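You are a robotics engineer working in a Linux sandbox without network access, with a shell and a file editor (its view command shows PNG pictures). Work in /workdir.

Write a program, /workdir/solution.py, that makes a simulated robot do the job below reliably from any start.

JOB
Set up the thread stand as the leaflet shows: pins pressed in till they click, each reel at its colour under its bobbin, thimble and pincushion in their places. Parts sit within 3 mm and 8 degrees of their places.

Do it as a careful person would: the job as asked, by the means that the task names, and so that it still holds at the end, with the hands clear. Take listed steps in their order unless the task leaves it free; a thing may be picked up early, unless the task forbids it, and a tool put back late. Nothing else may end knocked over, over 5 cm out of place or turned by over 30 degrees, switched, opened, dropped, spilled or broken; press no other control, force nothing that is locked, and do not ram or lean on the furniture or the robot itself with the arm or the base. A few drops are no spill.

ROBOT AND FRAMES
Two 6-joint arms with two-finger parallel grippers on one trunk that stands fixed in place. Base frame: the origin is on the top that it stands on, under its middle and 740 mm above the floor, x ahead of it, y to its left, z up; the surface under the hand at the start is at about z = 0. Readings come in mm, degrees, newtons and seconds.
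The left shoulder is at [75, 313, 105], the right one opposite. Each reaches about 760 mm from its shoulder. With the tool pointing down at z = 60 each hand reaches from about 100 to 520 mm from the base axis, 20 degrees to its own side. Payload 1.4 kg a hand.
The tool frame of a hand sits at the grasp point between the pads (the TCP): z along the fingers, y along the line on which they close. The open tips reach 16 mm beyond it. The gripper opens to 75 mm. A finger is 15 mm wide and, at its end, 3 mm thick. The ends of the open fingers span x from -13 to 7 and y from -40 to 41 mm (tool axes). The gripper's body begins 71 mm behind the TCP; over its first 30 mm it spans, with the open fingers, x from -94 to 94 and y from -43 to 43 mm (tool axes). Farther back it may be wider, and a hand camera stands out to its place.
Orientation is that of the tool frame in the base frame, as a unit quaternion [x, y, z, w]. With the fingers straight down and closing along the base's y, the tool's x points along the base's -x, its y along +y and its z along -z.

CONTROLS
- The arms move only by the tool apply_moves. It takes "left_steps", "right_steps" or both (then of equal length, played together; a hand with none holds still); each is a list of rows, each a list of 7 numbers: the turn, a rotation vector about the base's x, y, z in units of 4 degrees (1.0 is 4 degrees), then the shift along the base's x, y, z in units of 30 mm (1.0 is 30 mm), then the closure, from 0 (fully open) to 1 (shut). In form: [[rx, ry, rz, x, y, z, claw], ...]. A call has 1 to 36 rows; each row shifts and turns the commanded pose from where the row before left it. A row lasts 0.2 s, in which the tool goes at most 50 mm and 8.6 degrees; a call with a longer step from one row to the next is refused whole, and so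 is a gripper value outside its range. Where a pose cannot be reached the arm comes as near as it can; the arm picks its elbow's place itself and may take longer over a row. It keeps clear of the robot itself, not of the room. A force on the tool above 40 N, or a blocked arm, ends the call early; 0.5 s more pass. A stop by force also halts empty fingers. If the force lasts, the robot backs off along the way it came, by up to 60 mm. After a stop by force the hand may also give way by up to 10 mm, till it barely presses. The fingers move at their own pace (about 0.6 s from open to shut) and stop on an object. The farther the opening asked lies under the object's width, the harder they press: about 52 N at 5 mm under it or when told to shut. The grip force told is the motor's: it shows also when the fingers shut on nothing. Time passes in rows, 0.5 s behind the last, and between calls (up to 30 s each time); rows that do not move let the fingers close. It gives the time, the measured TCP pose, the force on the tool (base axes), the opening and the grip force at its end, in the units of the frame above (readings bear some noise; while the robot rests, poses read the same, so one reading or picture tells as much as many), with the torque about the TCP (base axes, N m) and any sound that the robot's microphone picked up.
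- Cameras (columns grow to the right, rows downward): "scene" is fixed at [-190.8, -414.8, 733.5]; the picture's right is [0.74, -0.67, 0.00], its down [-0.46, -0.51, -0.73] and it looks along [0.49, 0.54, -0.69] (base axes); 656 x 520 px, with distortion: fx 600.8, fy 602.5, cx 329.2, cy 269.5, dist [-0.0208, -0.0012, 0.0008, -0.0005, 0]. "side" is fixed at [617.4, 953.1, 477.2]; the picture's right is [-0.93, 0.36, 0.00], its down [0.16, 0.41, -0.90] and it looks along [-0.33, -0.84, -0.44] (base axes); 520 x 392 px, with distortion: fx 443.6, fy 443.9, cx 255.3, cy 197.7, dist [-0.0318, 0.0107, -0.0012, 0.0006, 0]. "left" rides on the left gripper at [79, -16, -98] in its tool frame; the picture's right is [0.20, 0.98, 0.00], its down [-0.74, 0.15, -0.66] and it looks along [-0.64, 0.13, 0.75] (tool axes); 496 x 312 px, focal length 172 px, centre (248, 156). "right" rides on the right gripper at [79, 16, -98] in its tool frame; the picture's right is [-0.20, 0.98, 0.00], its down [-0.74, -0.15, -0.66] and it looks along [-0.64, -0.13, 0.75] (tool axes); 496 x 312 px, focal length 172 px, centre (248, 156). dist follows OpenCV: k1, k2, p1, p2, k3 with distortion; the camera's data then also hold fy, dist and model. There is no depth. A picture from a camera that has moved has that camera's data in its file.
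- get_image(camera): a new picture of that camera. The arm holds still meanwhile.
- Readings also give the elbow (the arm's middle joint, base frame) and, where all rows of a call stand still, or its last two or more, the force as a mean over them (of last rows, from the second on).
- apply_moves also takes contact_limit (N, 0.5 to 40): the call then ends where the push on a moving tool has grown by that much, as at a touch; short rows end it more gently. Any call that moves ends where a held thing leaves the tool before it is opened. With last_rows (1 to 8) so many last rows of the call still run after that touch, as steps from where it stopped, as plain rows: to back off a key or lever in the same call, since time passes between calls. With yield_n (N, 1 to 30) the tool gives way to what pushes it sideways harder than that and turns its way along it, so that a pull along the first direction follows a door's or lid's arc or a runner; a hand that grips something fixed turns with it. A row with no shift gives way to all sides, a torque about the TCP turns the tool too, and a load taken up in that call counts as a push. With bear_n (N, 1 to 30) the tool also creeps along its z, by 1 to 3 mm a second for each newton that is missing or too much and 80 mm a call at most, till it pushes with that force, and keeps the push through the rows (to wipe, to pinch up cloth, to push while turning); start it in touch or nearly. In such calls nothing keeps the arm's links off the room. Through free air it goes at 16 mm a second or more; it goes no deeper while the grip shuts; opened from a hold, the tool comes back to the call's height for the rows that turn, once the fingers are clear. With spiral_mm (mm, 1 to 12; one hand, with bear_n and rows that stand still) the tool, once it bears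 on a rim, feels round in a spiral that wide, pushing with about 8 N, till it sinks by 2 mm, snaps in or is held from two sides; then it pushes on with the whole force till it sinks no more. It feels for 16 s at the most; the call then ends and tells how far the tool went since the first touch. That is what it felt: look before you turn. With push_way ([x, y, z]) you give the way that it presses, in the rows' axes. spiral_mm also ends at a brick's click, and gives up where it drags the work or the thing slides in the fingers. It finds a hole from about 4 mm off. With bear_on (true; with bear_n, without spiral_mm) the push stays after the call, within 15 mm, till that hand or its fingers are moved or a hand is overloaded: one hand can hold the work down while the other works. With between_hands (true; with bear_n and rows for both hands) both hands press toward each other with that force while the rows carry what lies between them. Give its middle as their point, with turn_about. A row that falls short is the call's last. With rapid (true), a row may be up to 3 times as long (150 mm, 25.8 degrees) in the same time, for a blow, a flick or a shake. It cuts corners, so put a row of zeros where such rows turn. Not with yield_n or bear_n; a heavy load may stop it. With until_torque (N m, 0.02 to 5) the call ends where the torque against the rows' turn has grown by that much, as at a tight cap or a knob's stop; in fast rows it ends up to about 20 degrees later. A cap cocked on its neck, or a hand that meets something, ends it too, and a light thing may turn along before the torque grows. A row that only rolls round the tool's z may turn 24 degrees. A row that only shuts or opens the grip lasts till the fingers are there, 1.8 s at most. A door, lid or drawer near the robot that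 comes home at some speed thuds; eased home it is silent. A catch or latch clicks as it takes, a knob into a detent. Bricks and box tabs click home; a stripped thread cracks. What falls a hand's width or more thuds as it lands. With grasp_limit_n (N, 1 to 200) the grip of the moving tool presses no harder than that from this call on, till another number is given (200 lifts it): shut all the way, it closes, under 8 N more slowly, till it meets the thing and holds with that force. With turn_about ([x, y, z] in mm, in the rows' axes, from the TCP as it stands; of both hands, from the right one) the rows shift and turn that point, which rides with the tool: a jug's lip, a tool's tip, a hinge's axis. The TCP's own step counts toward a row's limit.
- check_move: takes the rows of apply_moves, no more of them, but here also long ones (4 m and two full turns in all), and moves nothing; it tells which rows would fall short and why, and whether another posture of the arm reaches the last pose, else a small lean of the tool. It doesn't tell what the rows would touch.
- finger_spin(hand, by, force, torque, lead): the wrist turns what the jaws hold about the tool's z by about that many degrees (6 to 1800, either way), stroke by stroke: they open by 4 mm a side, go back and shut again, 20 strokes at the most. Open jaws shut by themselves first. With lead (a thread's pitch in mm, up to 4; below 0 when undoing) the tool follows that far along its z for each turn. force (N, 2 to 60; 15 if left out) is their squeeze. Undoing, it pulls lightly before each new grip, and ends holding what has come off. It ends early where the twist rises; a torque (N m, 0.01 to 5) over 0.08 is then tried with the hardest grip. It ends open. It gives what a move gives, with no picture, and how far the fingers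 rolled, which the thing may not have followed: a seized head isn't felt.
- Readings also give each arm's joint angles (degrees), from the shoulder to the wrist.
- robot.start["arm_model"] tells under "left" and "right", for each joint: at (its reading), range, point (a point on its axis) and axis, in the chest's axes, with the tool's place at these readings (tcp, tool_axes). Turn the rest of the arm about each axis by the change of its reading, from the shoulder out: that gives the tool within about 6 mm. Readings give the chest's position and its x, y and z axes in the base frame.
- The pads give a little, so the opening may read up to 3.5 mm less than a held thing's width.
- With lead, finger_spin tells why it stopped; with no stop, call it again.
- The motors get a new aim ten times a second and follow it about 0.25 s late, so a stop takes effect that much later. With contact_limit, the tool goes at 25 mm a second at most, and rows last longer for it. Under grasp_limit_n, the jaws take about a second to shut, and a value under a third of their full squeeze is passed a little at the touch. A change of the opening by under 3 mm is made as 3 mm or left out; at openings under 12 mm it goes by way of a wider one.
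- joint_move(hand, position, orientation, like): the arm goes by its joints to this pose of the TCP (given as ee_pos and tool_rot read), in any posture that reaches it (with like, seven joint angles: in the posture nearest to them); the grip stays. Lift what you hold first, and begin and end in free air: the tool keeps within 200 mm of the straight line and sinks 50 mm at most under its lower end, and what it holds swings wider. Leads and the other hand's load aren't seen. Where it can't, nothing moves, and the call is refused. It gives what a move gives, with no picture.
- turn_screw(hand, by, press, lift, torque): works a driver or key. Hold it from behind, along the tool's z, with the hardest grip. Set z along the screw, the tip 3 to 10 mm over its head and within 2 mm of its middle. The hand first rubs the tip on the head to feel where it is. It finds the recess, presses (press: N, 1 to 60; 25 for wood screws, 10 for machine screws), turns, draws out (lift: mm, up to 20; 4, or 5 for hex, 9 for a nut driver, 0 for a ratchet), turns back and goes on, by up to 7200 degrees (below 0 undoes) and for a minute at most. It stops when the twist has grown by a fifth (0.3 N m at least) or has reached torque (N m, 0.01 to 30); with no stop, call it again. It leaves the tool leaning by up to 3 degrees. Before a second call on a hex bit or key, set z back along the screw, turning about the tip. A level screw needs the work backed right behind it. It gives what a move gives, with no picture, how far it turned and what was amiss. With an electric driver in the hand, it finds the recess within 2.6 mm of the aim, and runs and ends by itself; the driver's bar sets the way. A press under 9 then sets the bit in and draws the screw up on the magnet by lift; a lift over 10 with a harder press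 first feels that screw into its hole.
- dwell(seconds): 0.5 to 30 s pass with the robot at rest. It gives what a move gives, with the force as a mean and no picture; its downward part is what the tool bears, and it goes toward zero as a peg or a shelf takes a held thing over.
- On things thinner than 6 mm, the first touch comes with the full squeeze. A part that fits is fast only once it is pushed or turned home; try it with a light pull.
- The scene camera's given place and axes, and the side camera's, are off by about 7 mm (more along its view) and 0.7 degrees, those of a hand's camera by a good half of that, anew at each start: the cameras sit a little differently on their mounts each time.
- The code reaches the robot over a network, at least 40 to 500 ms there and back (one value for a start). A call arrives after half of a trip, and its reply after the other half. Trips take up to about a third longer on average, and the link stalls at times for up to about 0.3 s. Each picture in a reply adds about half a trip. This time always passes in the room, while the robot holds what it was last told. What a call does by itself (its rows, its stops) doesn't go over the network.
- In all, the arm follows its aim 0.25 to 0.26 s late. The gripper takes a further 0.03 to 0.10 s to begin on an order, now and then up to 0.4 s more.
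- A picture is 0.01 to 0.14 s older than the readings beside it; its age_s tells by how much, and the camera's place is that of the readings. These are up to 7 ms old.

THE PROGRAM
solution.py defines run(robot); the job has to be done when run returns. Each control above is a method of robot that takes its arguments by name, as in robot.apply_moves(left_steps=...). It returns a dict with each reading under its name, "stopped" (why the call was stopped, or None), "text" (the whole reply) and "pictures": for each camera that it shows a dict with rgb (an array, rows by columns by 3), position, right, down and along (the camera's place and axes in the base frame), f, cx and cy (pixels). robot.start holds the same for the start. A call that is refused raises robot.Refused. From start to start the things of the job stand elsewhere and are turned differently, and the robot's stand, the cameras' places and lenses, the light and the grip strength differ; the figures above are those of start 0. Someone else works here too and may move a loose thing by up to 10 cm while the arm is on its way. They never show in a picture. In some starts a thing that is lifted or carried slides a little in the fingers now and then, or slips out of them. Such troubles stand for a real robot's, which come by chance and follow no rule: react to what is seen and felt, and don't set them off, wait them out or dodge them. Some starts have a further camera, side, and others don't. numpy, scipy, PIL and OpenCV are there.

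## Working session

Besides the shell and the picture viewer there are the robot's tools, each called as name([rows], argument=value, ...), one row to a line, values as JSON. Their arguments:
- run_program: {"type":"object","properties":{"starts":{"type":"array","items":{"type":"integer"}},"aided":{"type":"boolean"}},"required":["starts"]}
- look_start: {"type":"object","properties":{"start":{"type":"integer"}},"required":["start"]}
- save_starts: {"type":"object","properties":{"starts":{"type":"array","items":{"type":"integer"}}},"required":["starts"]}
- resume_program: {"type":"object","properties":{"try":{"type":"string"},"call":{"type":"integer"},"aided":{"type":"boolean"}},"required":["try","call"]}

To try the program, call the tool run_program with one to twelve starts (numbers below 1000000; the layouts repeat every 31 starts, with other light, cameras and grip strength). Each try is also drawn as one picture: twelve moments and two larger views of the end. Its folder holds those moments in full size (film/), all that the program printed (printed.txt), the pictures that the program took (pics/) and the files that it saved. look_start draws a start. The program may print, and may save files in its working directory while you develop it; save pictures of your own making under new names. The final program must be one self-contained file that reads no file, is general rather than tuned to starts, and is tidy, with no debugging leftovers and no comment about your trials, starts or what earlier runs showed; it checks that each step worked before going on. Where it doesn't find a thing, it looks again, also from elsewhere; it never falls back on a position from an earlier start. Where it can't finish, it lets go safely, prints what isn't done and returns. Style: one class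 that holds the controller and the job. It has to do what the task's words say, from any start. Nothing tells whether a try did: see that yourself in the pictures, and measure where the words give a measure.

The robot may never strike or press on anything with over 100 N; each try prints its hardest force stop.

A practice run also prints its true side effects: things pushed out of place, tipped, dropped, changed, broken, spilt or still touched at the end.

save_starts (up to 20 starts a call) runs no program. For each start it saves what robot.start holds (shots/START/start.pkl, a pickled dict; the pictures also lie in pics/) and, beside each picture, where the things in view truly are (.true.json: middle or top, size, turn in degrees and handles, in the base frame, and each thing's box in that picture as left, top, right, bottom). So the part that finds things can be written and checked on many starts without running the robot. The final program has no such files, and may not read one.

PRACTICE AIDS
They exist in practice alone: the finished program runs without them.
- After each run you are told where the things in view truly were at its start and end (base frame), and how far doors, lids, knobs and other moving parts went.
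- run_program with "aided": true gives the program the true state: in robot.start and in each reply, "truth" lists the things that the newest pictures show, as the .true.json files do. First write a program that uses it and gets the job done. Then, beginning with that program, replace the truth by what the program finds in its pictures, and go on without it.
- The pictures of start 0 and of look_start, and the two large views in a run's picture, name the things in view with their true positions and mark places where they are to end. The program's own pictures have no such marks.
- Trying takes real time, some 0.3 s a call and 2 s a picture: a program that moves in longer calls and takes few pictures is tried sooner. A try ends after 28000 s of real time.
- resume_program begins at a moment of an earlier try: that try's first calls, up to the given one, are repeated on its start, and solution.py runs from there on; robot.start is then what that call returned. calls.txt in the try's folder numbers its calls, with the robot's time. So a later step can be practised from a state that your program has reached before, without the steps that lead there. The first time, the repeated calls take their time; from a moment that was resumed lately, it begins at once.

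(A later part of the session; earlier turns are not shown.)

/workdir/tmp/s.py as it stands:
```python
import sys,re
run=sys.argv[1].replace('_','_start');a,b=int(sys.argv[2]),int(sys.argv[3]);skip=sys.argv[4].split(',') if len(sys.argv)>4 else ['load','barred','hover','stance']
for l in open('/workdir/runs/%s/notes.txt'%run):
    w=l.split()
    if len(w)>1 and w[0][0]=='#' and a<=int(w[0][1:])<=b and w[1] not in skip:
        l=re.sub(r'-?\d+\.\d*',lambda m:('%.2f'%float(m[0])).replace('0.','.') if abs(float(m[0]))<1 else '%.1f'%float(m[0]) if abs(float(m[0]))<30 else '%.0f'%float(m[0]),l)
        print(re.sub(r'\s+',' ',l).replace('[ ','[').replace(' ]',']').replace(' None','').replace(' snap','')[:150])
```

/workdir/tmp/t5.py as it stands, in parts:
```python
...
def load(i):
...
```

```bash
cd /workdir && cat src/0_head.py
```

```text
"""Sets up the thread stand: pins, reels, bobbins, pincushion and thimble.

One Kalman filter holds the errors of the arms and cameras and the places of all things. Every
picture corrects it, and every move is planned from it. Lengths are in mm, angles in radians.
"""
import contextlib
import itertools
import re
from types import SimpleNamespace as Record

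import cv2
import numpy as np
from scipy.sparse.csgraph import dijkstra
from scipy.spatial.transform import Rotation

DEG = np.pi / 180
UP = np.array([0.0, 0.0, 1.0])

# The arms. Joint angles are counted so that the same chain serves both of them.
SIDES = {"left": 1, "right": -1}
LINKS = np.array([[20, 0, 105], [0, 0, 264], [245, 0, 60], [0, 0, -74], [0, 0, 0], [-44, 0, -166.25]])
AXES = (2, 1, 1, 1, 0, 2)
MASSES = np.array([1.2, 1.0, 0.4, 0.4, 0.7])
LIMITS = np.radians([[-148, -88, -88, -178, -88, -118], [148, 118, 85, -2, 88, 118]])
PLAY = np.radians([0.32, 0.62, 0.46, 0.38, 0.38, 0.45])
JERK = np.radians([0.05, 0.1, 0.13, 0.18, 0.18, 0.18])
STIFFNESS = np.array([80, 80, 80, 10, 10, 10.0])
FOLDED, RAISED = np.radians([[0, -33, 20, -10, 0, 0], [0, -4, -4, -12, 0, 0]])
DOWN = np.diag([-1.0, 1.0, -1.0])
FULL_GAP = 75.0

# An arm's share of the filter: joint offsets, sag, backlash, camera mount, what these leave over, the shift of its
# base, and errors that grow with the joints' angles. Whatever the offsets are, the TCP is about where it reads when
# the arm is at home.
OFFSET, SAG, LASH, MOUNT, WOBBLE = slice(0, 6), slice(6, 10), 10, slice(11, 17), slice(17, 23)
BASE, GAIN = slice(23, 26), slice(26, 30)
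ARM_MEAN = np.r_[np.zeros(6), np.radians([0.0, 0.1, 0.5, 1.5, -0.15]), np.zeros(12), 2, 0, 3, np.zeros(4)]
ARM_SPREAD = np.r_[np.radians([0.7, 0.9, 1.1, 2.7, 2.2, 2.5, 0.25, 0.3, 0.8, 1.5, 0.08]), 3.5, 2.5, 3.7,
                   np.radians([0.4] * 3 + [0.08, 0.11, 0.11, 0.16, 0.16, 0.16]), 3, 3, 4,
                   np.radians([0.2, 0.35, 0.35, 0.35])]
HOME = np.radians([0, 26, -16, -9, 0, 0])

# Colour classes after white balance: range of hue and least saturation.
TABLE_COLOUR = np.array([200.0, 192.0, 168.0])
HUES = {"red": (-11, 18, 0.18), "yellow": (39.5, 64, 0.36), "green": (66, 175, 0.13), "blue": (185, 238, 0.16),
        "purple": (240, 305, 0.13), "pink": (-58, -5, 0.13), "wood": (20, 41, 0.38)}
COLOURS = ("red", "yellow", "green", "blue", "purple", "pink")

# Round things: convex parts from bottom to top, each a colour class and its (radius, height) rings. Some parts show
# only when a thing is not in its usual position, and some look different when it has toppled.
SHAPES = {
    "reel": [("own", [(13.9, 3.2), (13.9, 39.7)]), ("white", [(15, 39.7), (15, 42)]), (None, [(4.2, 42)])],
    "bobbin": [("own", [(10.15, 0.1), (10.15, 11.9)]), ("own", [(10.4, 11.9)]), (None, [(3.8, 11.9)])],
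    "pincushion": [("wood", [(20.7, 0), (20.7, 19.4)]), ("red", [(19.4, 19.4), (20.5, 24.9), (14.6, 33), (4, 36)]),
                   (None, [(3.6, 37.6)])],
    "thimble": [("dull", [(9.2, 0.3), (8, 17.8)]), ("steel", [(8, 17.8), (5.9, 20.8), (0.5, 21.7)])],
    "pin": [("brass", [(5.5, 14.5), (5.5, 15.2)]), ("brass", [(2.5, 15.2), (2.5, 74.2), (1.4, 77.8)])],
    "dot": [("own", [(5.4, 0)])],
    "hole": [("shade", [(3.2, 0)])],
    "mast": [("odd", [(49.7, 4.5), (49.7, 43)])],
}
BARE = {"pin": [("brass", [(2.2, 0), (2.5, 1), (2.5, 14.5)])], "reel": [("white", [(15, 0), (15, 2.3)])],
        "thimble": [("dark", [(7.3, 0)])]}
TOPPLED = {"white": None, "dull": "glint", "steel": "glint"}
SIZES = {"reel": (15, 42), "bobbin": (10.5, 12), "pincushion": (21, 37), "thimble": (9.5, 22),
         "pin": (3, 79), "dot": (5.4, 0), "hole": (3.2, 0), "mast": (49.7, 45)}

# How a thing is taken: its width between the pads, how far over its foot the fingers end when it stands,
# how far from its foot they take it when it lies, and how much higher they may end where room is short.
GRIPS = {"pin": (5, 46, 50, 14), "reel": (29, 19, 27, 11), "bobbin": (21, 2.5, 6, 4), "pincushion": (41, 14, 14, 1),
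         "thimble": (18, 5, 10, 5)}
ALIKE = ("reel", "bobbin")
GRIP_SLACK = np.array([0.8, 0.6, 0.8, DEG, 1.5 * DEG, DEG])
YAWS, TILTS = np.arange(0, 360, 7.5) * DEG, np.arange(-50, 66, 5) * DEG

# Where a hand looks around: bearing and distance from its shoulder, turn and tilt of the tool.
LOOKOUTS = [(-70, 200, 0, 10), (-50, 230, -85, 8), (-35, 230, 0, 10), (-25, 330, 0, 25), (-15, 240, 85, 8),
            (5, 230, 0, 10), (5, 230, -85, 8), (15, 320, 0, 25), (45, 230, 0, 10), (60, 230, 85, 8), (85, 230, 0, 10)]

# The directions in which a wall may stand.
BEARINGS = np.array([[np.cos(angle), np.sin(angle), 0] for angle in np.arange(-105, 106, 15) * DEG])

# Places in the frames of the stand and of the pins' holder.
HOLES = np.array([[x, y, z] for y, z in ((-33, 24), (41, 48)) for x in (-105, -40, 25)], float)
DOTS = HOLES + [0, -27, 0.5]
RECESS, PEG = np.array([97.0, 37.0, 38.0]), np.array([97.0, -37.0, 24.0])
SOCKETS = np.array([[x, y, 8] for y in (-25, 25) for x in (-50, 0, 50)], float)

# How a thing goes on: its foot's height over the surface when seated, how far over that it enters,
# and how far off the middle it still finds its way.
FITS = {"pin": (-14, 14, 1.3), "reel": (1.5, 63.5, 2.2), "bobbin": (43.5, 21.5, 1.9), "pincushion": (0, 10, 1.4),
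        "thimble": (0, 14, 2.2)}
STEEPEST = {"pin": 51 * DEG, "bobbin": 33 * DEG, "thimble": 38 * DEG}
PIN_SLOPE = -0.05
LEAFLET_LEAN = 28 * DEG
MAST_LEAN = -0.33
DETOUR, CRAMPED = 25.0, 7.0


def require(condition, trouble):
    """Breaks off the step in hand unless a check holds."""
    if not condition:
        raise RuntimeError(trouble)


def turn(axis, angle):
    """Rotation matrices about one coordinate axis."""
    angle = np.asarray(angle, float)
    i, j = (axis + 1) % 3, (axis + 2) % 3
    matrix = np.zeros(angle.shape + (3, 3))
    matrix[..., axis, axis] = 1
    matrix[..., i, i] = matrix[..., j, j] = np.cos(angle)
    matrix[..., j, i], matrix[..., i, j] = np.sin(angle), -np.sin(angle)
    return matrix


def spin(vector):
    return Rotation.from_rotvec(vector).as_matrix()


def spin_of(matrix):
    return Rotation.from_matrix(matrix).as_rotvec()


def length(vectors):
    return np.linalg.norm(vectors, axis=-1)


def unit(vectors):
    return vectors / np.maximum(length(vectors), 1e-9)[..., None]


def standing(axis):
    return bool(axis[2] > 0.97)


def inclined(heading, rise):
    """An axis in the upright plane through another, with a given upward part."""
    return unit(heading * [1, 1, 0]) * np.sqrt(1 - rise ** 2) + rise * UP


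def uprighting(axis):
    """The shortest turns that set axes upright."""
    lean = np.cross(axis, UP)
    return spin(unit(lean) * np.arctan2(length(lean), axis[..., 2])[..., None])


def across(axis):
    """Two unit vectors at right angles to an axis and to each other."""
    first = unit(np.cross(axis, np.eye(3)[np.argmin(np.abs(axis))]))
    return np.stack([first, np.cross(axis, first)])


def grid(*ranges):
    return np.stack(np.meshgrid(*ranges, indexing="ij"), -1).reshape(-1, len(ranges)).astype(float)


def span(low, high, step):
    return np.linspace(low, high, int(np.ceil(abs(high - low) / step)) + 1)


def attitude(yaw, tilt, lean=0.0):
    """Tool axes with the camera looking toward yaw, and the fingers tilted that way and leaning to its left."""
    return turn(2, yaw) @ turn(0, lean) @ turn(1, -np.asarray(tilt)) @ DOWN


def backing(tools, run):
    """The ways in which tools back off to the side that they lean to, by some run for each mm that they rise."""
    return UP - run * unit(np.round(tools[..., 2] * [1, 1, 0], 3))


def shoulder(hand):
    return np.array([60.0, 300.0 * SIDES[hand], 0.0])


def other_than(hand):
    return next(name for name in SIDES if name != hand)


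def chain(joints, base=0.0):
    """The places of the joints and of the TCP, the joints' axes, and the tool's axes."""
    places, axes, frame = [base + np.zeros(joints.shape[:-1] + (3,))], [], np.eye(3)
    for j, axis in enumerate(AXES):
        frame = frame @ turn(axis, joints[..., j])
        axes.append(frame[..., axis])
        places.append(places[-1] + frame @ LINKS[j])
    return np.stack(places, -2), np.stack(axes, -2), frame @ DOWN


def forward(joints, base=0.0):
    places, _, tool = chain(joints, base)
    return places[..., 6, :], tool


def steps_between(postures):
    """The turns and shifts of the tool from each posture to the next."""
    places, tools = forward(np.array(postures))
    return spin_of(tools[1:] @ np.swapaxes(tools[:-1], 1, 2)), np.diff(places, axis=0)


def inverse(place, tool):
    """The joint angles for poses of the TCP, counted from the arm's base; NaN where the arm is too short."""
    frame = tool @ DOWN
    wrist = place - frame @ LINKS[5]
    swing = np.arctan2(wrist[..., 1], wrist[..., 0])
    rest = turn(2, -swing) @ frame
    pitch = np.arctan2(rest[..., 0, 2], rest[..., 2, 2])
    out = length(wrist[..., :2]) - LINKS[3, 2] * np.sin(pitch) - LINKS[0, 0]
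    up = wrist[..., 2] - LINKS[3, 2] * np.cos(pitch) - LINKS[0, 2]
    reach, upper, fore = np.hypot(out, up), length(LINKS[1]), length(LINKS[2])
    with np.errstate(invalid="ignore"):
        lift = np.arctan2(out, up) - np.arccos((reach ** 2 + upper ** 2 - fore ** 2) / (2 * reach * upper))
        elbow = np.arccos((reach ** 2 - upper ** 2 - fore ** 2) / (2 * upper * fore))
    elbow = elbow - np.arctan2(LINKS[2, 0], LINKS[2, 2])
    return np.stack([swing, lift, elbow, pitch - lift - elbow, np.arcsin(np.clip(-rest[..., 1, 2], -1, 1)),
                     np.arctan2(rest[..., 1, 0], rest[..., 1, 1])], -1)


def gravity(joints):
    """The torques, in N m, of the arm's own weight on its second to fifth joint."""
    places, axes, tool = chain(joints)
    centres = np.stack([places[..., 1:3, :].mean(-2), places[..., 2:4, :].mean(-2), places[..., 3, :],
                        places[..., 4, :], places[..., 5, :] + tool @ [10, 0, 70]], -2)
    levers = np.stack([MASSES[j:] @ (centres[..., j:, :] - places[..., j + 1, None, :]) for j in range(4)], -2)
    return (np.cross(levers, -0.00981 * UP) * axes[..., 1:5, :]).sum(-1)


def camera_mount(hand):
    """The nominal place and axes of a hand's camera in its tool frame."""
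    side = SIDES[hand]
    along, right = unit(np.array([-0.6428, 0.1328 * side, 0.7545])), np.array([0.2029 * side, 0.9792, 0])
    down = unit(np.cross(along, right))
    return np.array([78.5, -16.2 * side, -97.7]), np.stack([np.cross(down, along), down, along], 1)


def finger(gap, side):
    """Points on the faces of one finger, in the tool frame."""
    points = []
    for z in span(16, -62, 6):
        rear = np.interp(-z, [-16, 28, 45], [-13, -58, -95])
        inner, outer = 0.06 * max(-z, 0), np.interp(-z, [-16, 10, 50], [3, 7.5, 24.5])
        points += [grid(span(rear, 7, 7), [inner, outer], [z]), grid([rear, 7], span(inner, outer, 6)[1:-1], [z])]
    return (np.concatenate(points) + [0, gap / 2, 0]) * [1, side, 1]


def prism(x, y, top, radius=0.0, half=(0.0, 0.0), yaw=0.0, bottom=0.0, slope=0.0):
    """An upright solid on a rounded rectangle. Its top may slope along its own x."""
    return [x, y, yaw, half[0], half[1], radius, bottom, top, slope]


def body_solids(bases):
    """The robot's mast and the arms' bases."""
    solids = [prism(0, 0, 45, 50), prism(0, 0, 62, 45, bottom=45), prism(0, 0, 100, 34, bottom=62)]
    solids += [prism(MAST_LEAN * (z - 60), 0, z + 20, 23, bottom=z - 20) for z in range(120, 900, 40)]
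    for x, y, _ in bases:
        solids += [prism(x, y, 5, half=(38, 100)), prism(x, y, 140, 41)]
    return np.array(solids)


def skirts(bases):
    """The room that the arms' bases take up beyond what is seen of them."""
    steps = (18, 0, (38, 100)), (38, 14, (25, 66)), (67, 27, (12, 35)), (90, 55, (0, 0))
    return np.array([prism(x, y, *step) for x, y, _ in bases for step in steps])


def prism_distance(points, solid, flat=False):
    """The signed distance of points from prisms, or with flat from their footprints."""
    x, y, yaw, half_x, half_y, radius, bottom, top, slope = np.transpose(solid)
    dx, dy = points[..., 0] - x, points[..., 1] - y
    along, aside = dx * np.cos(yaw) + dy * np.sin(yaw), dy * np.cos(yaw) - dx * np.sin(yaw)
    a, b = np.abs(along) - half_x, np.abs(aside) - half_y
    level = np.hypot(np.maximum(a, 0), np.maximum(b, 0)) + np.minimum(np.maximum(a, b), 0) - radius
    if flat:
        return level
    over = np.maximum((points[..., 2] - top - slope * along) / np.hypot(1, slope), bottom - points[..., 2])
    return np.where((level > 0) & (over > 0) & (slope == 0), np.hypot(level, over), np.maximum(level, over))


def prism_corners(solid):
    x, y, yaw, half_x, half_y, radius, bottom, top, slope = solid
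    angles = (np.arange(16) + 0.5) * np.pi / 8
    rim = np.c_[np.cos(angles), np.sin(angles)]
    rim = rim * radius + np.sign(rim) * [half_x, half_y]
    rim = np.linspace(rim, np.roll(rim, 1, 0), 5)[1:].reshape(-1, 2)
    corners = np.r_[np.c_[rim, np.full(len(rim), bottom)], np.c_[rim, top + slope * rim[:, 0]]]
    return corners @ turn(2, yaw).T + [x, y, 0]


def project(view, points):
    """The pixels of points; NaN for those far outside the field of view."""
    local = (points - view.place) @ view.axes
    with np.errstate(invalid="ignore"):
        flat = local[..., :2] / np.where(local[..., 2:] > 0.25 * length(local)[..., None], local[..., 2:], np.nan)
    return (flat * distortion(view, flat) + skew(view, flat)) * view.focal + view.centre


def distortion(view, flat):
    square = np.minimum((flat ** 2).sum(-1, keepdims=True), 1.0)
    return 1 + view.lens[0] * square + view.lens[1] * square ** 2


def skew(view, flat):
    pull = view.lens[[3, 2]]
    return 2 * flat * (flat @ pull)[..., None] + pull * (flat ** 2).sum(-1, keepdims=True)


def ray(view, pixels):
    """The directions in which pixels look, scaled to unit depth."""
    seen = flat = (np.asarray(pixels, float) - view.centre) / view.focal
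    for _ in range(3):
        flat = (seen - skew(view, flat)) / distortion(view, flat)
    return np.concatenate([flat, np.ones(flat.shape[:-1] + (1,))], -1) @ view.axes.T


def at_height(view, pixels, height):
    """Where the rays of pixels meet a level plane."""
    way = ray(view, pixels)
    return view.place + way * ((height - view.place[2]) / np.minimum(way[..., 2], -1e-3))[..., None]


def sample(image, pixels):
    """Bilinear samples of an image on a two-dimensional array of pixels; zero outside."""
    return cv2.remap(image, np.nan_to_num(pixels, nan=-9).astype(np.float32), None, cv2.INTER_LINEAR)


def paint(mask, pixels, value=1, margin=0):
    """Fills the convex hull of pixels."""
    pixels = pixels[np.isfinite(pixels[:, 0])]
    if len(pixels) > 2:
        hull = np.round(cv2.convexHull(pixels.astype(np.float32)) * 16).astype(np.int32)
        cv2.fillConvexPoly(mask, hull, value, shift=4)
        if margin:
            cv2.polylines(mask, [hull], True, value, 2 * margin, shift=4)
    return mask
```

```bash
cd /workdir && cat src/2_room.py
```

```text
    # ---------------------------------------------------------------- the room

    def solids(self, leave_out=()):
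        """What stands on the table, as prisms, with the frame or thing that each belongs to."""
        found = [(None, solid) for solid in body_solids(map(self.base, SIDES))]

        def block(frame, middle, top, half, **more):
            if frame.known:
                x, y, _ = self.in_frame(frame, np.array([*middle, 0]))
                found.append((frame, prism(x, y, top, half=half, yaw=self.state[frame.slot][2], **more)))

        block(self.stand, (0, 0), 24, (135, 73.5))
        block(self.stand, (0, 36.5), 48, (135, 37), bottom=24)
        block(self.stand, PEG[:2], 38, (0, 0), radius=5.5, bottom=24)
        block(self.holder, (0, 0), 20, (75, 45))
        block(self.leaflet, (72, 0), 139, (72, 213), slope=1 / np.tan(LEAFLET_LEAN))
        block(self.leaflet, (190, 0), 139, (46, 213), slope=-3.0)
        for thing in self.parts:
            if thing.frame.known and not thing.hand and thing not in leave_out:
                foot, axis = self.pose_of(thing)
                x, y, z = foot + axis * thing.height / 2
                rise = abs(axis[2]) * thing.height / 2 + length(axis[:2]) * thing.radius
                half = length(axis[:2]) * thing.height / 2
                found.append((thing, prism(x, y, z + rise, thing.radius, (max(half - thing.radius / 2, 0), 0),
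                                           np.arctan2(axis[1], axis[0]), z - rise)))
        return [owner for owner, _ in found], np.array([solid for _, solid in found])

    def widen(self, place, radius):
        """Takes it that no wall comes nearer to a place than a radius."""
        self.bounds = np.maximum(self.bounds, BEARINGS @ place + radius)

    def from_walls(self, balls):
        return (self.bounds - balls[..., :3] @ BEARINGS.T - balls[..., 3:]).min((-1, -2))

    def parking(self, hand, work=(0, 0)):
        """The resting posture that is swung as far to the arm's own side as the walls and a place of work allow."""
        swings = np.outer([75, 60, 45, 30, 15, 0], [SIDES[hand] * DEG, 0, 0, 0, 0, 0])
        postures = np.r_[FOLDED + swings, RAISED + swings]
        balls = self.arm_balls(postures, shoulder(hand))[:, 2:]
        room = np.minimum((length(balls[..., :2] - work[:2]) - balls[..., 3]).min(1), 85)
        return postures[np.argmax(np.where((self.from_walls(balls) > 10) | (postures == FOLDED).all(1), room, -np.inf))]

    @staticmethod
    def arm_balls(joints, base):
        """Balls (x, y, z, radius) that cover an arm's links from the shoulder on; the last is for the hand."""
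        places, axes, tool = chain(joints, base)
        balls = [(places[..., 1, :] + (places[..., 2, :] - places[..., 1, :]) * s, r)
                 for s, r in zip(span(0, 1, 1 / 6), (49, 41, 33, 34, 36, 52, 68))]
        balls += [(places[..., 2, :] + (places[..., 3, :] - places[..., 2, :]) * s, 48) for s in span(0.2, 1, 0.2)]
        balls += [(places[..., 4, :] + 78 * axes[..., 4, :], 38)]
        balls += [(places[..., 6, :] + tool @ [-44, 0, z], r) for z, r in ((-205, 44), (-166, 44), (-120, 34))]
        balls += [(places[..., 6, :] + tool @ [-20, 0, -55], 105)]
        return np.stack([np.concatenate([p, np.full(p.shape[:-1] + (1,), r)], -1) for p, r in balls], -2)

    @staticmethod
    def hand_parts(hand, gap):
        """Points on the two fingers, the gripper's body and its camera, in the tool frame."""
        body = np.r_[grid(span(-92, 2, 8), span(-48, 48, 8), [-62]), grid([-92, 2], span(-48, 48, 8), [-75, -88]),
                     grid(span(-92, 2, 8), [-48, 48], [-75, -88])]
        eye, axes = camera_mount(hand)
        camera = np.r_[eye + grid(span(-12, 12, 6), span(-12, 12, 6), [-4, -26]) @ axes.T,
                       grid(span(0, 72, 8), [-10 * SIDES[hand]], [-112])]
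        return [finger(gap, 1), finger(gap, -1), body, camera]

    @staticmethod
    def from_solids(points, balls, solids):
        """How far the points of a hand and the balls of its forearm, in several postures, are from solids."""
        links, tops = balls[:, 5:-1], solids[:, 7] + np.abs(solids[:, 8]) * solids[:, 3]
        tall = solids[tops > (links[..., 2] - links[..., 3]).min() - 40]
        least = (prism_distance(links[..., None, :3], tall) - links[..., 3:]).min((1, 2), initial=50)
        low, high = points.min(1) - 35, points.max(1) + 35
        for solid, top in zip(solids, tops):
            extent = np.hypot(solid[3], solid[4]) + solid[5]
            close = ((low[:, :2] < solid[:2] + extent) & (high[:, :2] > solid[:2] - extent)).all(1)
            close &= (low[:, 2] < top) & (high[:, 2] > solid[6])
            if close.any():
                least[close] = np.minimum(least[close], prism_distance(points[close], solid).min(1))
        return least

    @staticmethod
    def from_arms(points, balls, far):
        """How far a hand is from its own upper arm, and hand and arm from the balls of the other arm."""
        least = (length(balls[:, 3:-1, None, :3] - far[:, :3]) - balls[:, 3:-1, None, 3] - far[:, 3]).min((1, 2))
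        for ball in [*np.swapaxes(balls[:, :5], 0, 1), *np.broadcast_to(far[:, None], (len(far), len(balls), 4))]:
            close = length(ball[:, :3] - balls[:, -1, :3]) < 170 + ball[:, 3]
            apart = length(points[close, ::2] - ball[close, None, :3]).min(1) - ball[close, 3]
            least[close] = np.minimum(least[close], apart)
        return least

    def clearance(self, hand, joints, gap, work=None, load=None, leave_out=()):
        """How far an arm, in each of several postures, stays from the table, the things and the robot.

        At a place of work, the fingertips may come close to its floor and the other arm counts as parked. The robot
        guards itself by its motors' readings, so the postures that these tell have to be clear of it as well.
        """
        def placed(postures, base, parts, step):
            place, tool = forward(postures, base)
            points = place[:, None] + np.concatenate(parts)[::step] @ np.swapaxes(tool, 1, 2)
            return points, self.arm_balls(postures, base)

        parts, other = self.hand_parts(hand, gap), other_than(hand)
        far, floor = (self.true_joints(other), 0) if work is None else (self.parking(other, work), work[2])
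        if load:
            rings = grid(span(0, load.height, 6), np.arange(8) * np.pi / 4)
            parts.append(load.foot + rings[:, :1] * load.axis
                         + load.radius * np.c_[np.cos(rings[:, 1]), np.sin(rings[:, 1])] @ across(load.axis))
        points, balls = placed(self.motor_joints(hand, joints), shoulder(hand), parts[:4], 3)
        far_balls, bases = self.arm_balls(self.motor_joints(other, far), shoulder(other)), [*map(shoulder, SIDES)]
        guarded = np.minimum(self.from_solids(points, balls, np.r_[body_solids(bases), skirts(bases)]),
                             self.from_arms(points, balls, far_balls))
        points, balls = placed(joints, self.base(hand), parts, 2 if work is None else 1)
        if work is not None:
            tips = points[:, :2 * len(parts[0]), 2]
            tips[(tips > floor + 1) & (tips < floor + 10)] = floor + 10
        return np.min([0.45 * guarded + 4.5, points[..., 2].min(1) - min(floor, 0), self.from_walls(balls),
                       self.from_solids(points, balls, self.solids(leave_out)[1]),
                       self.from_arms(points, balls, self.arm_balls(far, self.base(other)))], 0)

    def leeway(self, hand, joints):
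        """How far postures are from the ends of the joints, a straight elbow and a wrist over the shoulder."""
        valid = np.isfinite(joints).all(-1)
        joints = np.nan_to_num(joints)
        motors = self.motor_joints(hand, joints) + self.arms[hand].bias
        margin = np.minimum(np.minimum(motors - LIMITS[0], LIMITS[1] - motors).min(-1), motors[..., 2] + 62 * DEG)
        wrist = chain(motors)[0][..., 4, :2]
        out = wrist[..., 0] * np.cos(motors[..., 0]) + wrist[..., 1] * np.sin(motors[..., 0])
        return np.where(valid & (out > 70), margin, -1.0)

    # ---------------------------------------------------------------- plans

    def route(self, hand, goal, margin=16):
        """The postures of a short way to a goal posture that keeps clear of everything, or None."""
        arm, start = self.arms[hand], self.true_joints(hand)
        gap = arm.gap if arm.load else max(arm.gap, arm.opening)
        ends = np.array([start, goal])
        (end_places, end_tools), tight = forward(ends), self.clearance(hand, ends, gap, load=arm.load)
        bars = np.minimum(12 * DEG, 0.6 * length(self.motor_joints(hand, ends)[:, None] - arm.barred).min(0))

        def free(joints):
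            away = length(forward(joints)[0][:, None] - end_places)
            needed = np.minimum(margin, (tight - 1.5 + 0.15 * away).min(1))
            barred = length(self.motor_joints(hand, joints)[:, None] - arm.barred) < bars
            return ((self.clearance(hand, joints, gap, load=arm.load) >= needed) & ~barred.any(1)
                    & (self.leeway(hand, joints) > min(DEG, self.leeway(hand, ends).min() - DEG)))

        def passable(first, last):
            line = np.linspace(first, last, int(np.abs(last - first).max() / (1.5 * DEG)) + 3)
            return free(line[1::5]).all() and free(line).all()

        if passable(start, goal):
            return ends
        lifts = np.zeros((11, 6))
        lifts[:, 1:4] = np.radians([[-6, 0, 0], [-12, 0, 0], [-20, 0, 0], [-30, 0, 0], [0, -10, 0], [0, -22, 0],
                                    [-14, 10, 0], [-28, 18, 0], [-42, 22, 0], [8, -20, 8], [0, -12, -14]])
        shares = self.random.uniform(-0.15, 1.15, (90, 6))
        spread = start + shares * (goal - start)
        spread[:, 0] += self.random.normal(0, 12 * DEG, 90)
        spread[:, 1:4] = self.random.uniform(np.radians([-45, -35, -40]), np.radians([15, 25, -7]), (90, 3))
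        asides = inverse(end_places + grid([-45, 0, 45], [-45, 0, 45], [25])[:, None], end_tools).reshape(-1, 6)
        nodes = np.r_[start + lifts, goal + lifts, asides[np.isfinite(asides).all(1)], spread, arm.trail]
        nodes = np.r_[ends, nodes[free(nodes)]]
        costs = length((nodes[:, None] - nodes) * [1, 1.2, 1.2, 0.7, 0.6, 0.4]) + 0.15
        costs[0, 1] = costs[1, 0] = 0
        checked = set()
        for _ in range(250):
            before = dijkstra(costs, indices=0, return_predecessors=True)[1]
            if before[1] < 0:
                break
            way = [1]
            while way[0]:
                way.insert(0, before[way[0]])
            for a, b in zip(way, way[1:]):
                if (a, b) not in checked:
                    if not passable(nodes[a], nodes[b]):
                        costs[a, b] = costs[b, a] = 0
                        break
                    checked.add((a, b))
            else:
                return nodes[way]
        return None

    @staticmethod
    def floor_under(thing, foot, axis):
        return foot[2] + min(axis[2] * thing.height, 0) - thing.radius * length(axis[:2])

    def holds(self, thing, foot, axis, higher, aside, lean=0):
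        """The ways to take a thing: the tool's axes by hold and yaw, and its foot and axis in the tool frame."""
        if standing(axis):
            tilts, height, below = TILTS, GRIPS[thing.kind][1] + higher, foot
            tools = attitude(YAWS, tilts[:, None], lean * DEG)
        else:
            tilts, height = np.tile(TILTS, 2), max(thing.radius - 9, 1.6) + min(higher, thing.radius / 3)
            below = foot + axis * (GRIPS[thing.kind][2] + aside * thing.height / 45)
            below[2] = max(below[2] - thing.radius - 2.5, self.floor_under(thing, foot, axis))
            tools = attitude(np.arctan2(axis[1], axis[0]) + np.repeat([0, np.pi], len(TILTS)), tilts)[:, None]
        up = tools[:, 0, 2]
        pad = np.clip(-3 + 6 * np.clip(tilts / (40 * DEG), -1, 1) + aside, -10, 4)[:, None] * [1, 0, 0] + 11 * UP
        lowest = np.minimum(up @ [7, 0, 16], up @ [-13, 0, 16])
        feet = pad - up * (height + (pad * up).sum(1) - lowest)[:, None] + (foot - below) @ tools[:, 0]
        return tools, feet, axis @ tools[:, 0]

    @staticmethod
    def foot_first(thing, foot, axis):
        """Of a held thing whose ends are alike, counts the end that points out of the fingers as its foot."""
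        flip = (axis[..., 2:] > 0) & (thing.kind in ALIKE)
        return foot + flip * axis * thing.height, np.where(flip, -axis, axis)

    def stances(self, hand, thing, tools, feet, foot, floor, rise, gap):
        """The cost of each hold and yaw for having a thing's foot at a place, and for lifting it off."""
        places = foot - (tools @ feet[:, None, :, None])[..., 0]
        low, high = self.posture(hand, places, tools), self.posture(hand, places + rise, tools)
        leeway = np.minimum(self.leeway(hand, low), self.leeway(hand, high))
        good, cost = leeway > 2.5 * DEG, np.full(leeway.shape, np.inf)
        if good.any():
            beneath = [part for part in self.parts if part.done and length((self.pose_of(part)[0] - foot)[:2]) < 5]
            batches = np.array_split(np.r_[low[good], high[good]], good.sum() // 100 + 1)
            clear = np.concatenate([self.clearance(hand, joints, gap, np.r_[foot[:2], floor], None, [thing, *beneath])
                                    for joints in batches]).reshape(2, -1).min(0)
            cost[good] = (np.where(clear > 1.5, np.maximum(10 - clear, 0) ** 2 / 6, np.inf)
                          + np.maximum(7 - leeway[good] / DEG, 0) ** 2 / 12
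                          + (low[good, 4] / (45 * DEG)) ** 2 + (low[good, 5] / (110 * DEG)) ** 2
                          + (np.maximum(-low[good, 2] - 30 * DEG, 0) / (25 * DEG)) ** 2)
        for used, tool, place in thing.tried:
            if used == hand and length(place - foot) < 15:
                cost += 8 * np.exp(-((tools - tool) ** 2).sum((-1, -2)) / 0.3)
        return cost

    def seatings(self, hand, thing, feet, ups, seat):
        """The costs and tool axes, by hold and yaw, for seating a thing with a direction of the tool upward.

        A camera that looks almost level cannot tell distances well, and does not see a pin's hole.
        """
        tools, foot = turn(2, YAWS) @ (uprighting(ups @ DOWN) @ DOWN)[:, None], self.in_frame(seat.frame, seat.point)
        cost = self.stances(hand, thing, tools, feet, foot, foot[2] if seat.entry else -5, seat.rise * UP,
                            GRIPS[thing.kind][0] + 12)
        if seat.entry and (thing.kind == "pin" or thing.kind in STEEPEST and not thing.detours):
            cost[ups[:, 0] < -np.sin(STEEPEST[thing.kind])] = np.inf
        return cost, tools

    def plans(self, thing, foot, axis, seat):
        """The ways of taking a thing to a seat, if need be by way of the table, the best first.

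        Where room is short, the hand opens less, comes in along its fingers, and takes the thing higher up or
        with the edge of its pads.
        """
        options, (width, _, _, higher) = [], GRIPS[thing.kind]
        for extra, spare, run, *hold in ((0, 16, 0, 0, 0), (1, 14, 0.6, 0, 0), (2, 12, 1.5, 0, 0),
                                         (3, 10, 1.2, higher, 0), (6, 10, 1.5, 0, 8), (6, 10, 1.5, 0, -8)):
            if any(option.cost < extra + 1 for option in options):
                break
            tools, feet, axes = self.holds(thing, foot, axis, *hold)
            held_feet, held_axes = self.foot_first(thing, feet, axes)
            awkward = np.minimum(((np.arctan2(-held_axes[:, 0], -held_axes[:, 2]) - 10 * DEG) / (25 * DEG)) ** 2, 20)
            for hand in SIDES:
                found = self.reaches(hand, thing, foot, axis, tools, feet, width + spare, run)
                rows, onward = sorted({option.row for option in found}), np.zeros(len(feet))
                if rows:
                    onward[rows] = self.seatings(hand, thing, held_feet[rows], held_axes[rows], seat)[0].min(1)
                onward = np.minimum(onward, np.inf if thing.kind == "pin" and standing(axis) else DETOUR) + awkward
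                for option in found:
                    option.onward = onward[option.row]
                    option.cost += extra + option.onward
                options += [option for option in found if np.isfinite(option.cost)]
        return sorted(options, key=lambda option: option.cost)

    def reaches(self, hand, thing, foot, axis, tools, feet, gap, run):
        """Those of some holds that a hand can get to, on a slant with some run unless the thing is in a socket."""
        ways = backing(tools, run * (thing.frame is thing.own))
        cost = self.stances(hand, thing, tools, feet, foot, self.floor_under(thing, foot, axis),
                            self.lift(thing, axis) * ways, gap)
        good = np.isfinite(cost)
        eyes = foot + (tools @ (camera_mount(hand)[0] - feet)[:, None, :, None])[good][..., 0]
        sights = np.linspace(foot + axis * thing.height * 0.7, eyes, 12)[1:, :, None]
        cost[good] += 4 * (prism_distance(sights, self.solids([thing])[1]) < 0).any((0, 2))
        return [Record(cost=cost[i, j], thing=thing, hand=hand, row=i, tool=tools[i, j], hold=feet[i], way=ways[i, j],
                       gap=gap) for i, j in np.argwhere(good)]

    def extractions(self, thing, cost):
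        """The ways of getting a cramped thing out: a bobbin under the shut fingers, a thimble between leaning ones."""
        (foot, axis), (width, height, _, higher), options = self.pose_of(thing), GRIPS[thing.kind], []
        styles = {"bobbin": [(0, 1.2, thing.height - height, -8, 0)],
                  "thimble": [(width + spare, 0.45, higher + more, aside, lean) for lean in span(-30, 30, 10)
                              for spare, more, aside in ((14, 0, 0), (7, 2, 0), (7, 2, 8))]}
        for (gap, run, *hold), hand in itertools.product(styles.get(thing.kind, []) * standing(axis), SIDES):
            tools, feet, _ = self.holds(thing, foot, axis, *hold)
            rows = (TILTS < 0) | (gap > 0)
            options += self.reaches(hand, thing, foot, axis, tools[rows], feet[rows], gap, run)
        for option in options:
            option.cost += cost + 2 * (0 < option.gap < width + 10)
        return options

    @staticmethod
    def varied(options, count):
        """The best of some options one after the other, each unlike those before it."""
        costs, tools = np.array([option.cost for option in options]), np.array([option.tool for option in options])
        for _ in range(min(count, len(options))):
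            best = costs.argmin()
            yield options[best]
            same = [option.hand == options[best].hand and option.thing is options[best].thing for option in options]
            costs += 5 * np.exp(-((tools - tools[best]) ** 2).sum((1, 2)) / 0.1) * same
            costs[best] = np.inf

    @staticmethod
    def lift(thing, axis):
        """How far over its grip the hand stays while it travels."""
        return max(thing.height + 12, 52) - GRIPS[thing.kind][1] if standing(axis) else 45

    def free_spots(self, hand, goal):
        """Clear places on the table in easy reach of a hand, well apart, those near a goal first."""
        spots, chosen = grid(span(130, 430, 25), span(-420, 420, 25), [0]), []
        room = prism_distance(spots[:, None], self.solids()[1], flat=True).min(1)
        room = np.minimum(room, (self.bounds - spots @ BEARINGS.T).min(1) - 100)
        cost = (length(spots - goal) + 2 * np.abs(length(spots - shoulder(hand)) - 300) - 4 * np.minimum(room, 90))
        for spot in spots[room > 40][np.argsort(cost[room > 40])]:
            if len(chosen) < 10 and all(length(spot - other) > 70 for other in chosen):
                chosen.append(spot)
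        return chosen
```

```bash
cd /workdir && cat src/1_filter.py
```

```text
class ThreadStandJob:
    """The controller and the job."""

    def __init__(self, robot):
        self.robot = robot
        self.random = np.random.default_rng(0)
        self.state, self.spread = np.zeros(0), np.zeros((0, 0))
        self.cameras = {name: self.add_state(np.zeros(6), [5, 5, 6] + [0.55 * DEG] * 3)
                        for name in robot.start["pictures"] if name not in SIDES}
        self.reply, self.gains, self.heard, self.bumped = robot.start, {}, "", False
        self.arms = {}
        for hand in SIDES:
            joints = self.read_joints(hand, robot.start)
            self.arms[hand] = Record(
                slot=self.add_arm(), joints=joints, command=joints.copy(), bias=np.zeros(6),
                way=np.zeros(6), gap=FULL_GAP, opening=FULL_GAP, load=None, tips_seen=0, in_step=False,
                barred=np.zeros((0, 6)), trail=np.zeros((0, 6)))
        self.bounds = np.full(len(BEARINGS), -np.inf)
        for hand, arm in self.arms.items():
            self.widen(shoulder(hand), 140)
            self.widen(self.arm_balls(arm.joints, shoulder(hand))[-1, :3], 125)
        self.stand, self.holder, self.leaflet, table = (self.add_frame() for _ in range(4))
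        self.set_frame(table, np.zeros(3), [0.5, 0.5, DEG])
        self.dots = [self.add_thing("dot", c, self.stand, place) for c, place in zip(COLOURS, DOTS)]
        self.holes = [self.add_thing("hole", c, self.stand, place) for c, place in zip(COLOURS, HOLES)]
        self.pins = [self.add_thing("pin", None, self.holder, place, f"pin {k + 1}") for k, place in enumerate(SOCKETS)]
        self.reels = [self.add_thing("reel", c) for c in COLOURS]
        self.bobbins = [self.add_thing("bobbin", c) for c in COLOURS]
        self.cushion, self.thimble = self.add_thing("pincushion"), self.add_thing("thimble")
        self.parts = self.pins + self.reels + self.bobbins + [self.cushion, self.thimble]
        self.things = self.parts + self.dots + self.holes + [self.add_thing("mast", None, table)]

    # ---------------------------------------------------------------- the filter

    def add_state(self, mean, spread):
        first = len(self.state)
        self.state = np.r_[self.state, mean]
        self.spread = np.pad(self.spread, (0, len(mean)))
        self.spread[first:, first:] = np.diag(np.square(spread))
        return slice(first, len(self.state))

    def add_arm(self):
        slot, coupling = self.add_state(ARM_MEAN, ARM_SPREAD), np.eye(len(ARM_MEAN))
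        places, axes, _ = chain(HOME)
        coupling[BASE, OFFSET] = -np.cross(axes, places[6] - places[:6]).T
        self.spread[slot, slot] = coupling @ self.spread[slot, slot] @ coupling.T
        return slot

    def add_frame(self):
        """A place and turn on the table."""
        return Record(slot=self.add_state(np.zeros(3), np.ones(3)), known=False)

    def set_frame(self, frame, pose, spread):
        self.state[frame.slot] = pose
        self.spread[frame.slot], self.spread[:, frame.slot] = 0, 0
        self.spread[frame.slot, frame.slot] = np.diag(np.square(spread))
        frame.known = True

    def loosen(self, frame, shift, angle=0.0):
        self.spread[frame.slot, frame.slot] += np.diag(np.square([shift, shift, angle]))

    @staticmethod
    def spread_of(frame, spread):
        return np.sqrt(np.diag(spread)[frame.slot][:2].max())

    def add_thing(self, kind, colour=None, frame=None, foot=(0, 0, 0), name=None):
        """A round thing: the middle of its foot and its axis, in a frame or in the hand that holds it."""
        own = self.add_frame() if kind in GRIPS else None
        return Record(name=name or f"{colour or 'the'} {kind}", kind=kind, colour=colour, own=own,
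                      frame=frame or own, foot=np.array(foot, float), axis=UP, hand=None, done=False,
                      radius=SIZES[kind][0], height=SIZES[kind][1], sightings=0, misses=0, tried=[], fallen=False,
                      detours=0, searches=0)

    def frame_pose(self, frame):
        x, y, yaw = self.state[frame.slot]
        return np.array([x, y, 0.0]), turn(2, yaw)

    def in_frame(self, frame, points):
        place, axes = self.frame_pose(frame)
        return place + points @ axes.T

    def pose_of(self, thing):
        place, axes = self.tool_pose(thing.hand) if thing.hand else self.frame_pose(thing.frame)
        return place + axes @ thing.foot, axes @ thing.axis

    def middle_of(self, thing):
        foot, axis = self.pose_of(thing)
        return foot + axis * thing.height / 2

    def error_model(self, hand, joints):
        """How the errors of the joints follow from an arm's share of the filter."""
        model = np.zeros(joints.shape + ARM_MEAN.shape)
        model[..., OFFSET] = model[..., WOBBLE] = np.eye(6)
        model[..., 1:5, SAG] = gravity(joints)[..., None] * np.eye(4)
        model[..., 0, LASH] = self.arms[hand].way[0]
        model[..., :4, GAIN] = (joints - HOME)[..., :4, None] * np.eye(4)
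        return model

    def joint_error(self, hand, joints):
        return self.error_model(hand, joints) @ self.state[self.arms[hand].slot]

    def true_joints(self, hand):
        joints = self.arms[hand].joints
        return joints + self.joint_error(hand, joints)

    def motor_joints(self, hand, joints):
        return joints - self.joint_error(hand, joints - self.joint_error(hand, joints))

    def base(self, hand):
        return shoulder(hand) + self.state[self.arms[hand].slot][BASE]

    def tool_pose(self, hand):
        return forward(self.true_joints(hand), self.base(hand))

    def posture(self, hand, place, tool):
        return inverse(place - self.base(hand), tool)

    @staticmethod
    def read_joints(hand, reply):
        """The motors' angles from the joint readings, refined by the finer reading of the TCP."""
        side, read = SIDES[hand], reply[f"{hand}_joint angles"]
        joints = np.radians([-side * read[0], read[1], read[3] - 90, read[4] - 90, side * (read[5] - 90),
                             side * read[6]])
        places, axes, tool = chain(joints, shoulder(hand))
        read_tool = Rotation.from_quat(reply[f"{hand}_tool_rot"]).as_matrix()
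        slope = np.r_[np.cross(axes, places[6] - places[:6]).T / 0.1, axes.T / 0.001, np.eye(6) / 0.001]
        miss = np.r_[(reply[f"{hand}_ee_pos"] - places[6]) / 0.1, spin_of(read_tool @ tool.T) / 0.001, np.zeros(6)]
        return joints + np.linalg.lstsq(slope, miss, rcond=None)[0]

    def take_readings(self, reply):
        self.reply, self.heard = reply, self.heard + str(reply.get("heard", ""))
        self.bumped = bool(reply["stopped"]) or "leant on" in reply["text"]
        for hand, arm in self.arms.items():
            joints = self.read_joints(hand, reply)
            moved = joints - arm.joints
            arm.way = np.where(np.abs(moved) > 0.12 * DEG, np.sign(moved), arm.way)
            arm.joints, arm.gap = joints, reply[f"{hand}_finger_gap"]
            if length(moved) > 0.15 * DEG:
                self.unsettle(hand, 0.93 * np.exp(-length(moved) / (25 * DEG)), 1 + (joints[4] / (32 * DEG)) ** 2)

    def unsettle(self, hand, keep, scale):
        """Keeps only a share of what is known of an arm's leftover errors; the rest is new, on some scale."""
        index = np.arange(len(self.state))[self.arms[hand].slot][WOBBLE]
        self.state[index] *= keep
        self.spread[index] *= keep
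        self.spread[:, index] *= keep
        self.spread[index, index] += (1 - keep ** 2) * (scale * ARM_SPREAD[WOBBLE]) ** 2

    def aim(self, view):
        """Sets a view's pose from the filter, and the slope of its shift and turn over the state."""
        view.slope = np.zeros((6, len(self.state)))
        if view.name in self.cameras:
            slot = self.cameras[view.name]
            view.place, view.axes = view.told[0] + self.state[slot][:3], spin(self.state[slot][3:]) @ view.told[1]
            view.slope[:, slot] = np.eye(6)
            return
        slot = self.arms[view.name].slot
        model, error = self.error_model(view.name, view.joints), self.state[slot]
        places, axes, tool = chain(view.joints + model @ error, self.base(view.name))
        mount = camera_mount(view.name)
        view.tool = places[6], tool
        view.place = places[6] + tool @ (mount[0] + error[MOUNT][:3])
        view.axes = tool @ spin(error[MOUNT][3:]) @ mount[1]
        slope = np.r_[np.cross(axes, view.place - places[:6]).T, axes.T] @ model
        slope[:, MOUNT], slope[:3, BASE] = np.kron(np.eye(2), tool), np.eye(3)
        view.slope[:, slot] = slope

    def predict(self, view, frame, point):
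        """A point of a frame, or else of the view's tool, in the camera's axes, with its slope."""
        slope = view.slope.copy()
        if frame:
            place, axes = self.frame_pose(frame)
            slope[:3, frame.slot] -= np.c_[np.eye(3)[:, :2], np.cross(UP, axes @ point)]
        else:
            place, axes = view.tool
            slope[:, self.arms[view.name].slot][:, np.r_[OFFSET, SAG, LASH, WOBBLE, BASE, GAIN]] = 0
        sight = place + axes @ point - view.place
        return sight @ view.axes, view.axes.T @ (np.cross(sight, slope[3:].T).T - slope[:3])

    def correct(self, view, sightings):
        """Corrects the filter by sightings of points, leaving out those that the rest contradict."""
        prior, kept = self.state.copy(), list(sightings)
        for _ in range(3):
            self.aim(view)
            if not kept:
                return kept
            slopes, misses = [], []
            for sighting in kept:
                expected, slope = self.predict(view, sighting.frame, sighting.point)
                slopes.append(sighting.weight @ slope)
                misses.append(sighting.weight @ (sighting.seen - expected + slope @ (self.state - prior)))
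            while kept:
                slope, miss = np.concatenate(slopes), np.concatenate(misses)
                trust = np.linalg.inv(slope @ self.spread @ slope.T + np.eye(len(miss)))
                pull, count = (trust @ miss).reshape(-1, 3), np.arange(len(kept))
                blocks = trust.reshape(len(kept), 3, -1, 3)[count, :, count]
                surprise = (pull * np.linalg.solve(blocks, pull[..., None])[..., 0]).sum(1)
                worst = np.argmax(surprise)
                if surprise[worst] < 20:
                    break
                del kept[worst], slopes[worst], misses[worst]
            gain = self.spread @ slope.T @ trust
            self.state = prior + gain @ miss if kept else prior
        if kept:
            spread = self.spread - gain @ slope @ self.spread
            self.spread = (spread + spread.T) / 2
        self.aim(view)
        return kept

    @staticmethod
    def sighting(view, frame, point, seen, scatter, pixels):
        """A point of a frame, seen at a place with the given covariance and an error in pixels."""
        sight = seen - view.place
        scatter = scatter + np.eye(3) * (pixels * (sight @ view.axes[:, 2]) / view.focal[0]) ** 2
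        scatter = scatter + np.outer(sight, sight) * 0.02 ** 2
        weight = np.linalg.inv(np.linalg.cholesky(view.axes.T @ scatter @ view.axes))
        return Record(frame=frame, point=point, seen=sight @ view.axes, weight=weight)
```

```bash
cd /workdir && cat > tmp/p9.py <<'E'
import sys,pickle,glob,re,collections;sys.path[:0]=['lib']
from dev import *
snap=collections.Counter();bar=[];nos=[]
for d in sorted(sum([glob.glob('runs/%s_start*'%r) for r in sys.argv[1:]],[])):
    try: log,_=pickle.load(open(d+'/log.pkl','rb'))
    except Exception: continue
    L={n:r for n,_,_,r in log}
    for l in open(d+'/notes.txt'):
        m=re.match(r'#(\d+) press (\d+)',l)
        if not m: continue
        n,f=int(m[1]),int(m[2]);r=L[n]
        b='out of reach' in r['text']
        if 'snap' in l: snap[f]+=1
        if b: bar.append((d[5:],n,f,'snap' in l))
        if f==28 and 'snap' not in l: nos.append((d[5:],n,b))
print(snap);print(bar);print(nos)
E
python tmp/p9.py 030 031 032 034 036 040; ls runs | cut -d_ -f1 | uniq -c | tail -14 | xargs
```

```text
Counter({16: 193, 22: 23})
[('034_start122', 106, 16, False), ('034_start122', 107, 22, True), ('040_start190', 269, 10, False), ('040_start190', 270, 16, False), ('040_start190', 284, 16, False), ('040_start190', 285, 22, False), ('040_start190', 286, 28, False), ('040_start190', 298, 10, False), ('040_start190', 299, 16, False), ('040_start190', 300, 22, False), ('040_start190', 301, 28, False), ('040_start190', 313, 10, False), ('040_start190', 314, 16, False), ('040_start190', 315, 22, False), ('040_start190', 316, 28, False), ('040_start190', 349, 16, False), ('040_start190', 350, 22, False), ('040_start190', 351, 28, False), ('040_start190', 386, 10, False), ('040_start190', 387, 16, False), ('040_start190', 388, 22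, False), ('040_start190', 475, 16, False), ('040_start190', 476, 22, True)]
[('030_start98', 312, False), ('030_start98', 331, False), ('030_start98', 341, False), ('030_start98', 355, False), ('030_start98', 368, False), ('030_start98', 395, False), ('030_start98', 404, False), ('030_start98', 423, False), ('030_start98', 434, False), ('030_start98', 445, False), ('030_start98', 454, False), ('030_start98', 466, False), ('030_start98', 480, False), ('030_start98', 496, False), ('030_start98', 507, False), ('030_start98', 521, False), ('030_start98', 542, False), ('030_start98', 564, False), ('030_start98', 574, False), ('030_start98', 597, False), ('030_start98', 613, False), ('030_start98', 638, False), ('030_start98', 662, False), ('030_start98', 679, False), ('030_start98', 703, False), ('030_start98', 719, False), ('030_start98', 733, False), ('030_start98', 756, False), ('030_start98', 778, False), ('030_start98', 800, False), ('030_start98', 821, False), ('030_start98', 830, False), ('030_start98', 849, False), ('030_start98', 864, False), ('030_start98', 884, False), ('030_start98', 895, False), ('030_start98', 920, False), ('030_start98', 939, False), ('030_start98', 962, False), ('030_start98', 976, False), ('030_start98', 993, False), ('030_start98', 1015, False), ('030_start98', 1025, False), ('030_start98', 1044, False), ('030_start98', 1062, False), ('030_start98', 1081, False), ('030_start98', 1099, False), ('030_start98', 1120, False), ('030_start98', 1144, False), ('030_start98', 1156, False), ('030_start98', 1171, False), ('030_start98', 1195, False), ('030_start98', 1212, False), ('030_start98', 1235, False), ('030_start98', 1248, False), ('030_start98', 1262, False), ('030_start98', 1281, False), ('030_start98', 1301, False), ('030_start98', 1328, False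), ('030_start98', 1347, False), ('030_start98', 1362, False), ('030_start98', 1381, False), ('030_start98', 1407, False), ('030_start98', 1419, False), ('030_start98', 1443, False), ('030_start98', 1456, False), ('030_start98', 1483, False), ('030_start98', 1505, False), ('030_start98', 1524, False), ('030_start98', 1537, False), ('030_start98', 1550, False), ('030_start98', 1572, False), ('040_start190', 286, True), ('040_start190', 301, True), ('040_start190', 316, True), ('040_start190', 351, True)]
6 027 1 028 8 029 6 030 6 031 6 032 6 033 9 034 1 035 3 036 1 037 1 038 1 039 10 040
```

```bash
cd /workdir && python tmp/s.py 040_193 672 716 barred | head -30; grep get_image runs/040_start193/calls.txt | awk '$1>690 && $1<712' | cut -c1-70
```

```text
#673 take 0 0 [.56 .85 -.73] 
#674 shut 16.4 
#676 load [.11 .29 1.1 -.23 .50 .01] .74 
#676 stance .09 [-.91 .38 -.18] [.16 -.07 -.98] 
#679 load [.43 -.46 -.25 -.66 1.8 .21] .67 
#680 load [.78 -.36 -.17 -.02 1.1 .04] .66 
#687 load [.32 -.12 1.1 -.46 .63 .05] .63 
#690 load [-.18 -.21 .49 -.10 2.6 .01] .64 
#693 load [.50 -.57 .17 -.84 1.4 .28] .56 
#696 load [.15 -.28 .49 -.58 1.1 .12] .74 
#699 load [-.06 -.29 .28 .00 1.8 .07] .63 
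#702 load [.49 .04 1.1 -.49 .05 .11] .71 
#705 load [.30 -.21 .60 -.76 .84 .14] .72 
#708 load [.37 .08 1.1 -.09 .45 -.02] .76 
#711 load [.39 -.13 .96 -.51 .54 .09] .73 
#714 load [.52 .09 1.2 -.28 -.21 .03] .67 
693 1171.6 s get_image
696 1175.1 s get_image
699 1182.3 s get_image
702 1188.3 s get_image
705 1194.2 s get_image
708 1201.6 s get_image
711 1205.7 s get_image
```

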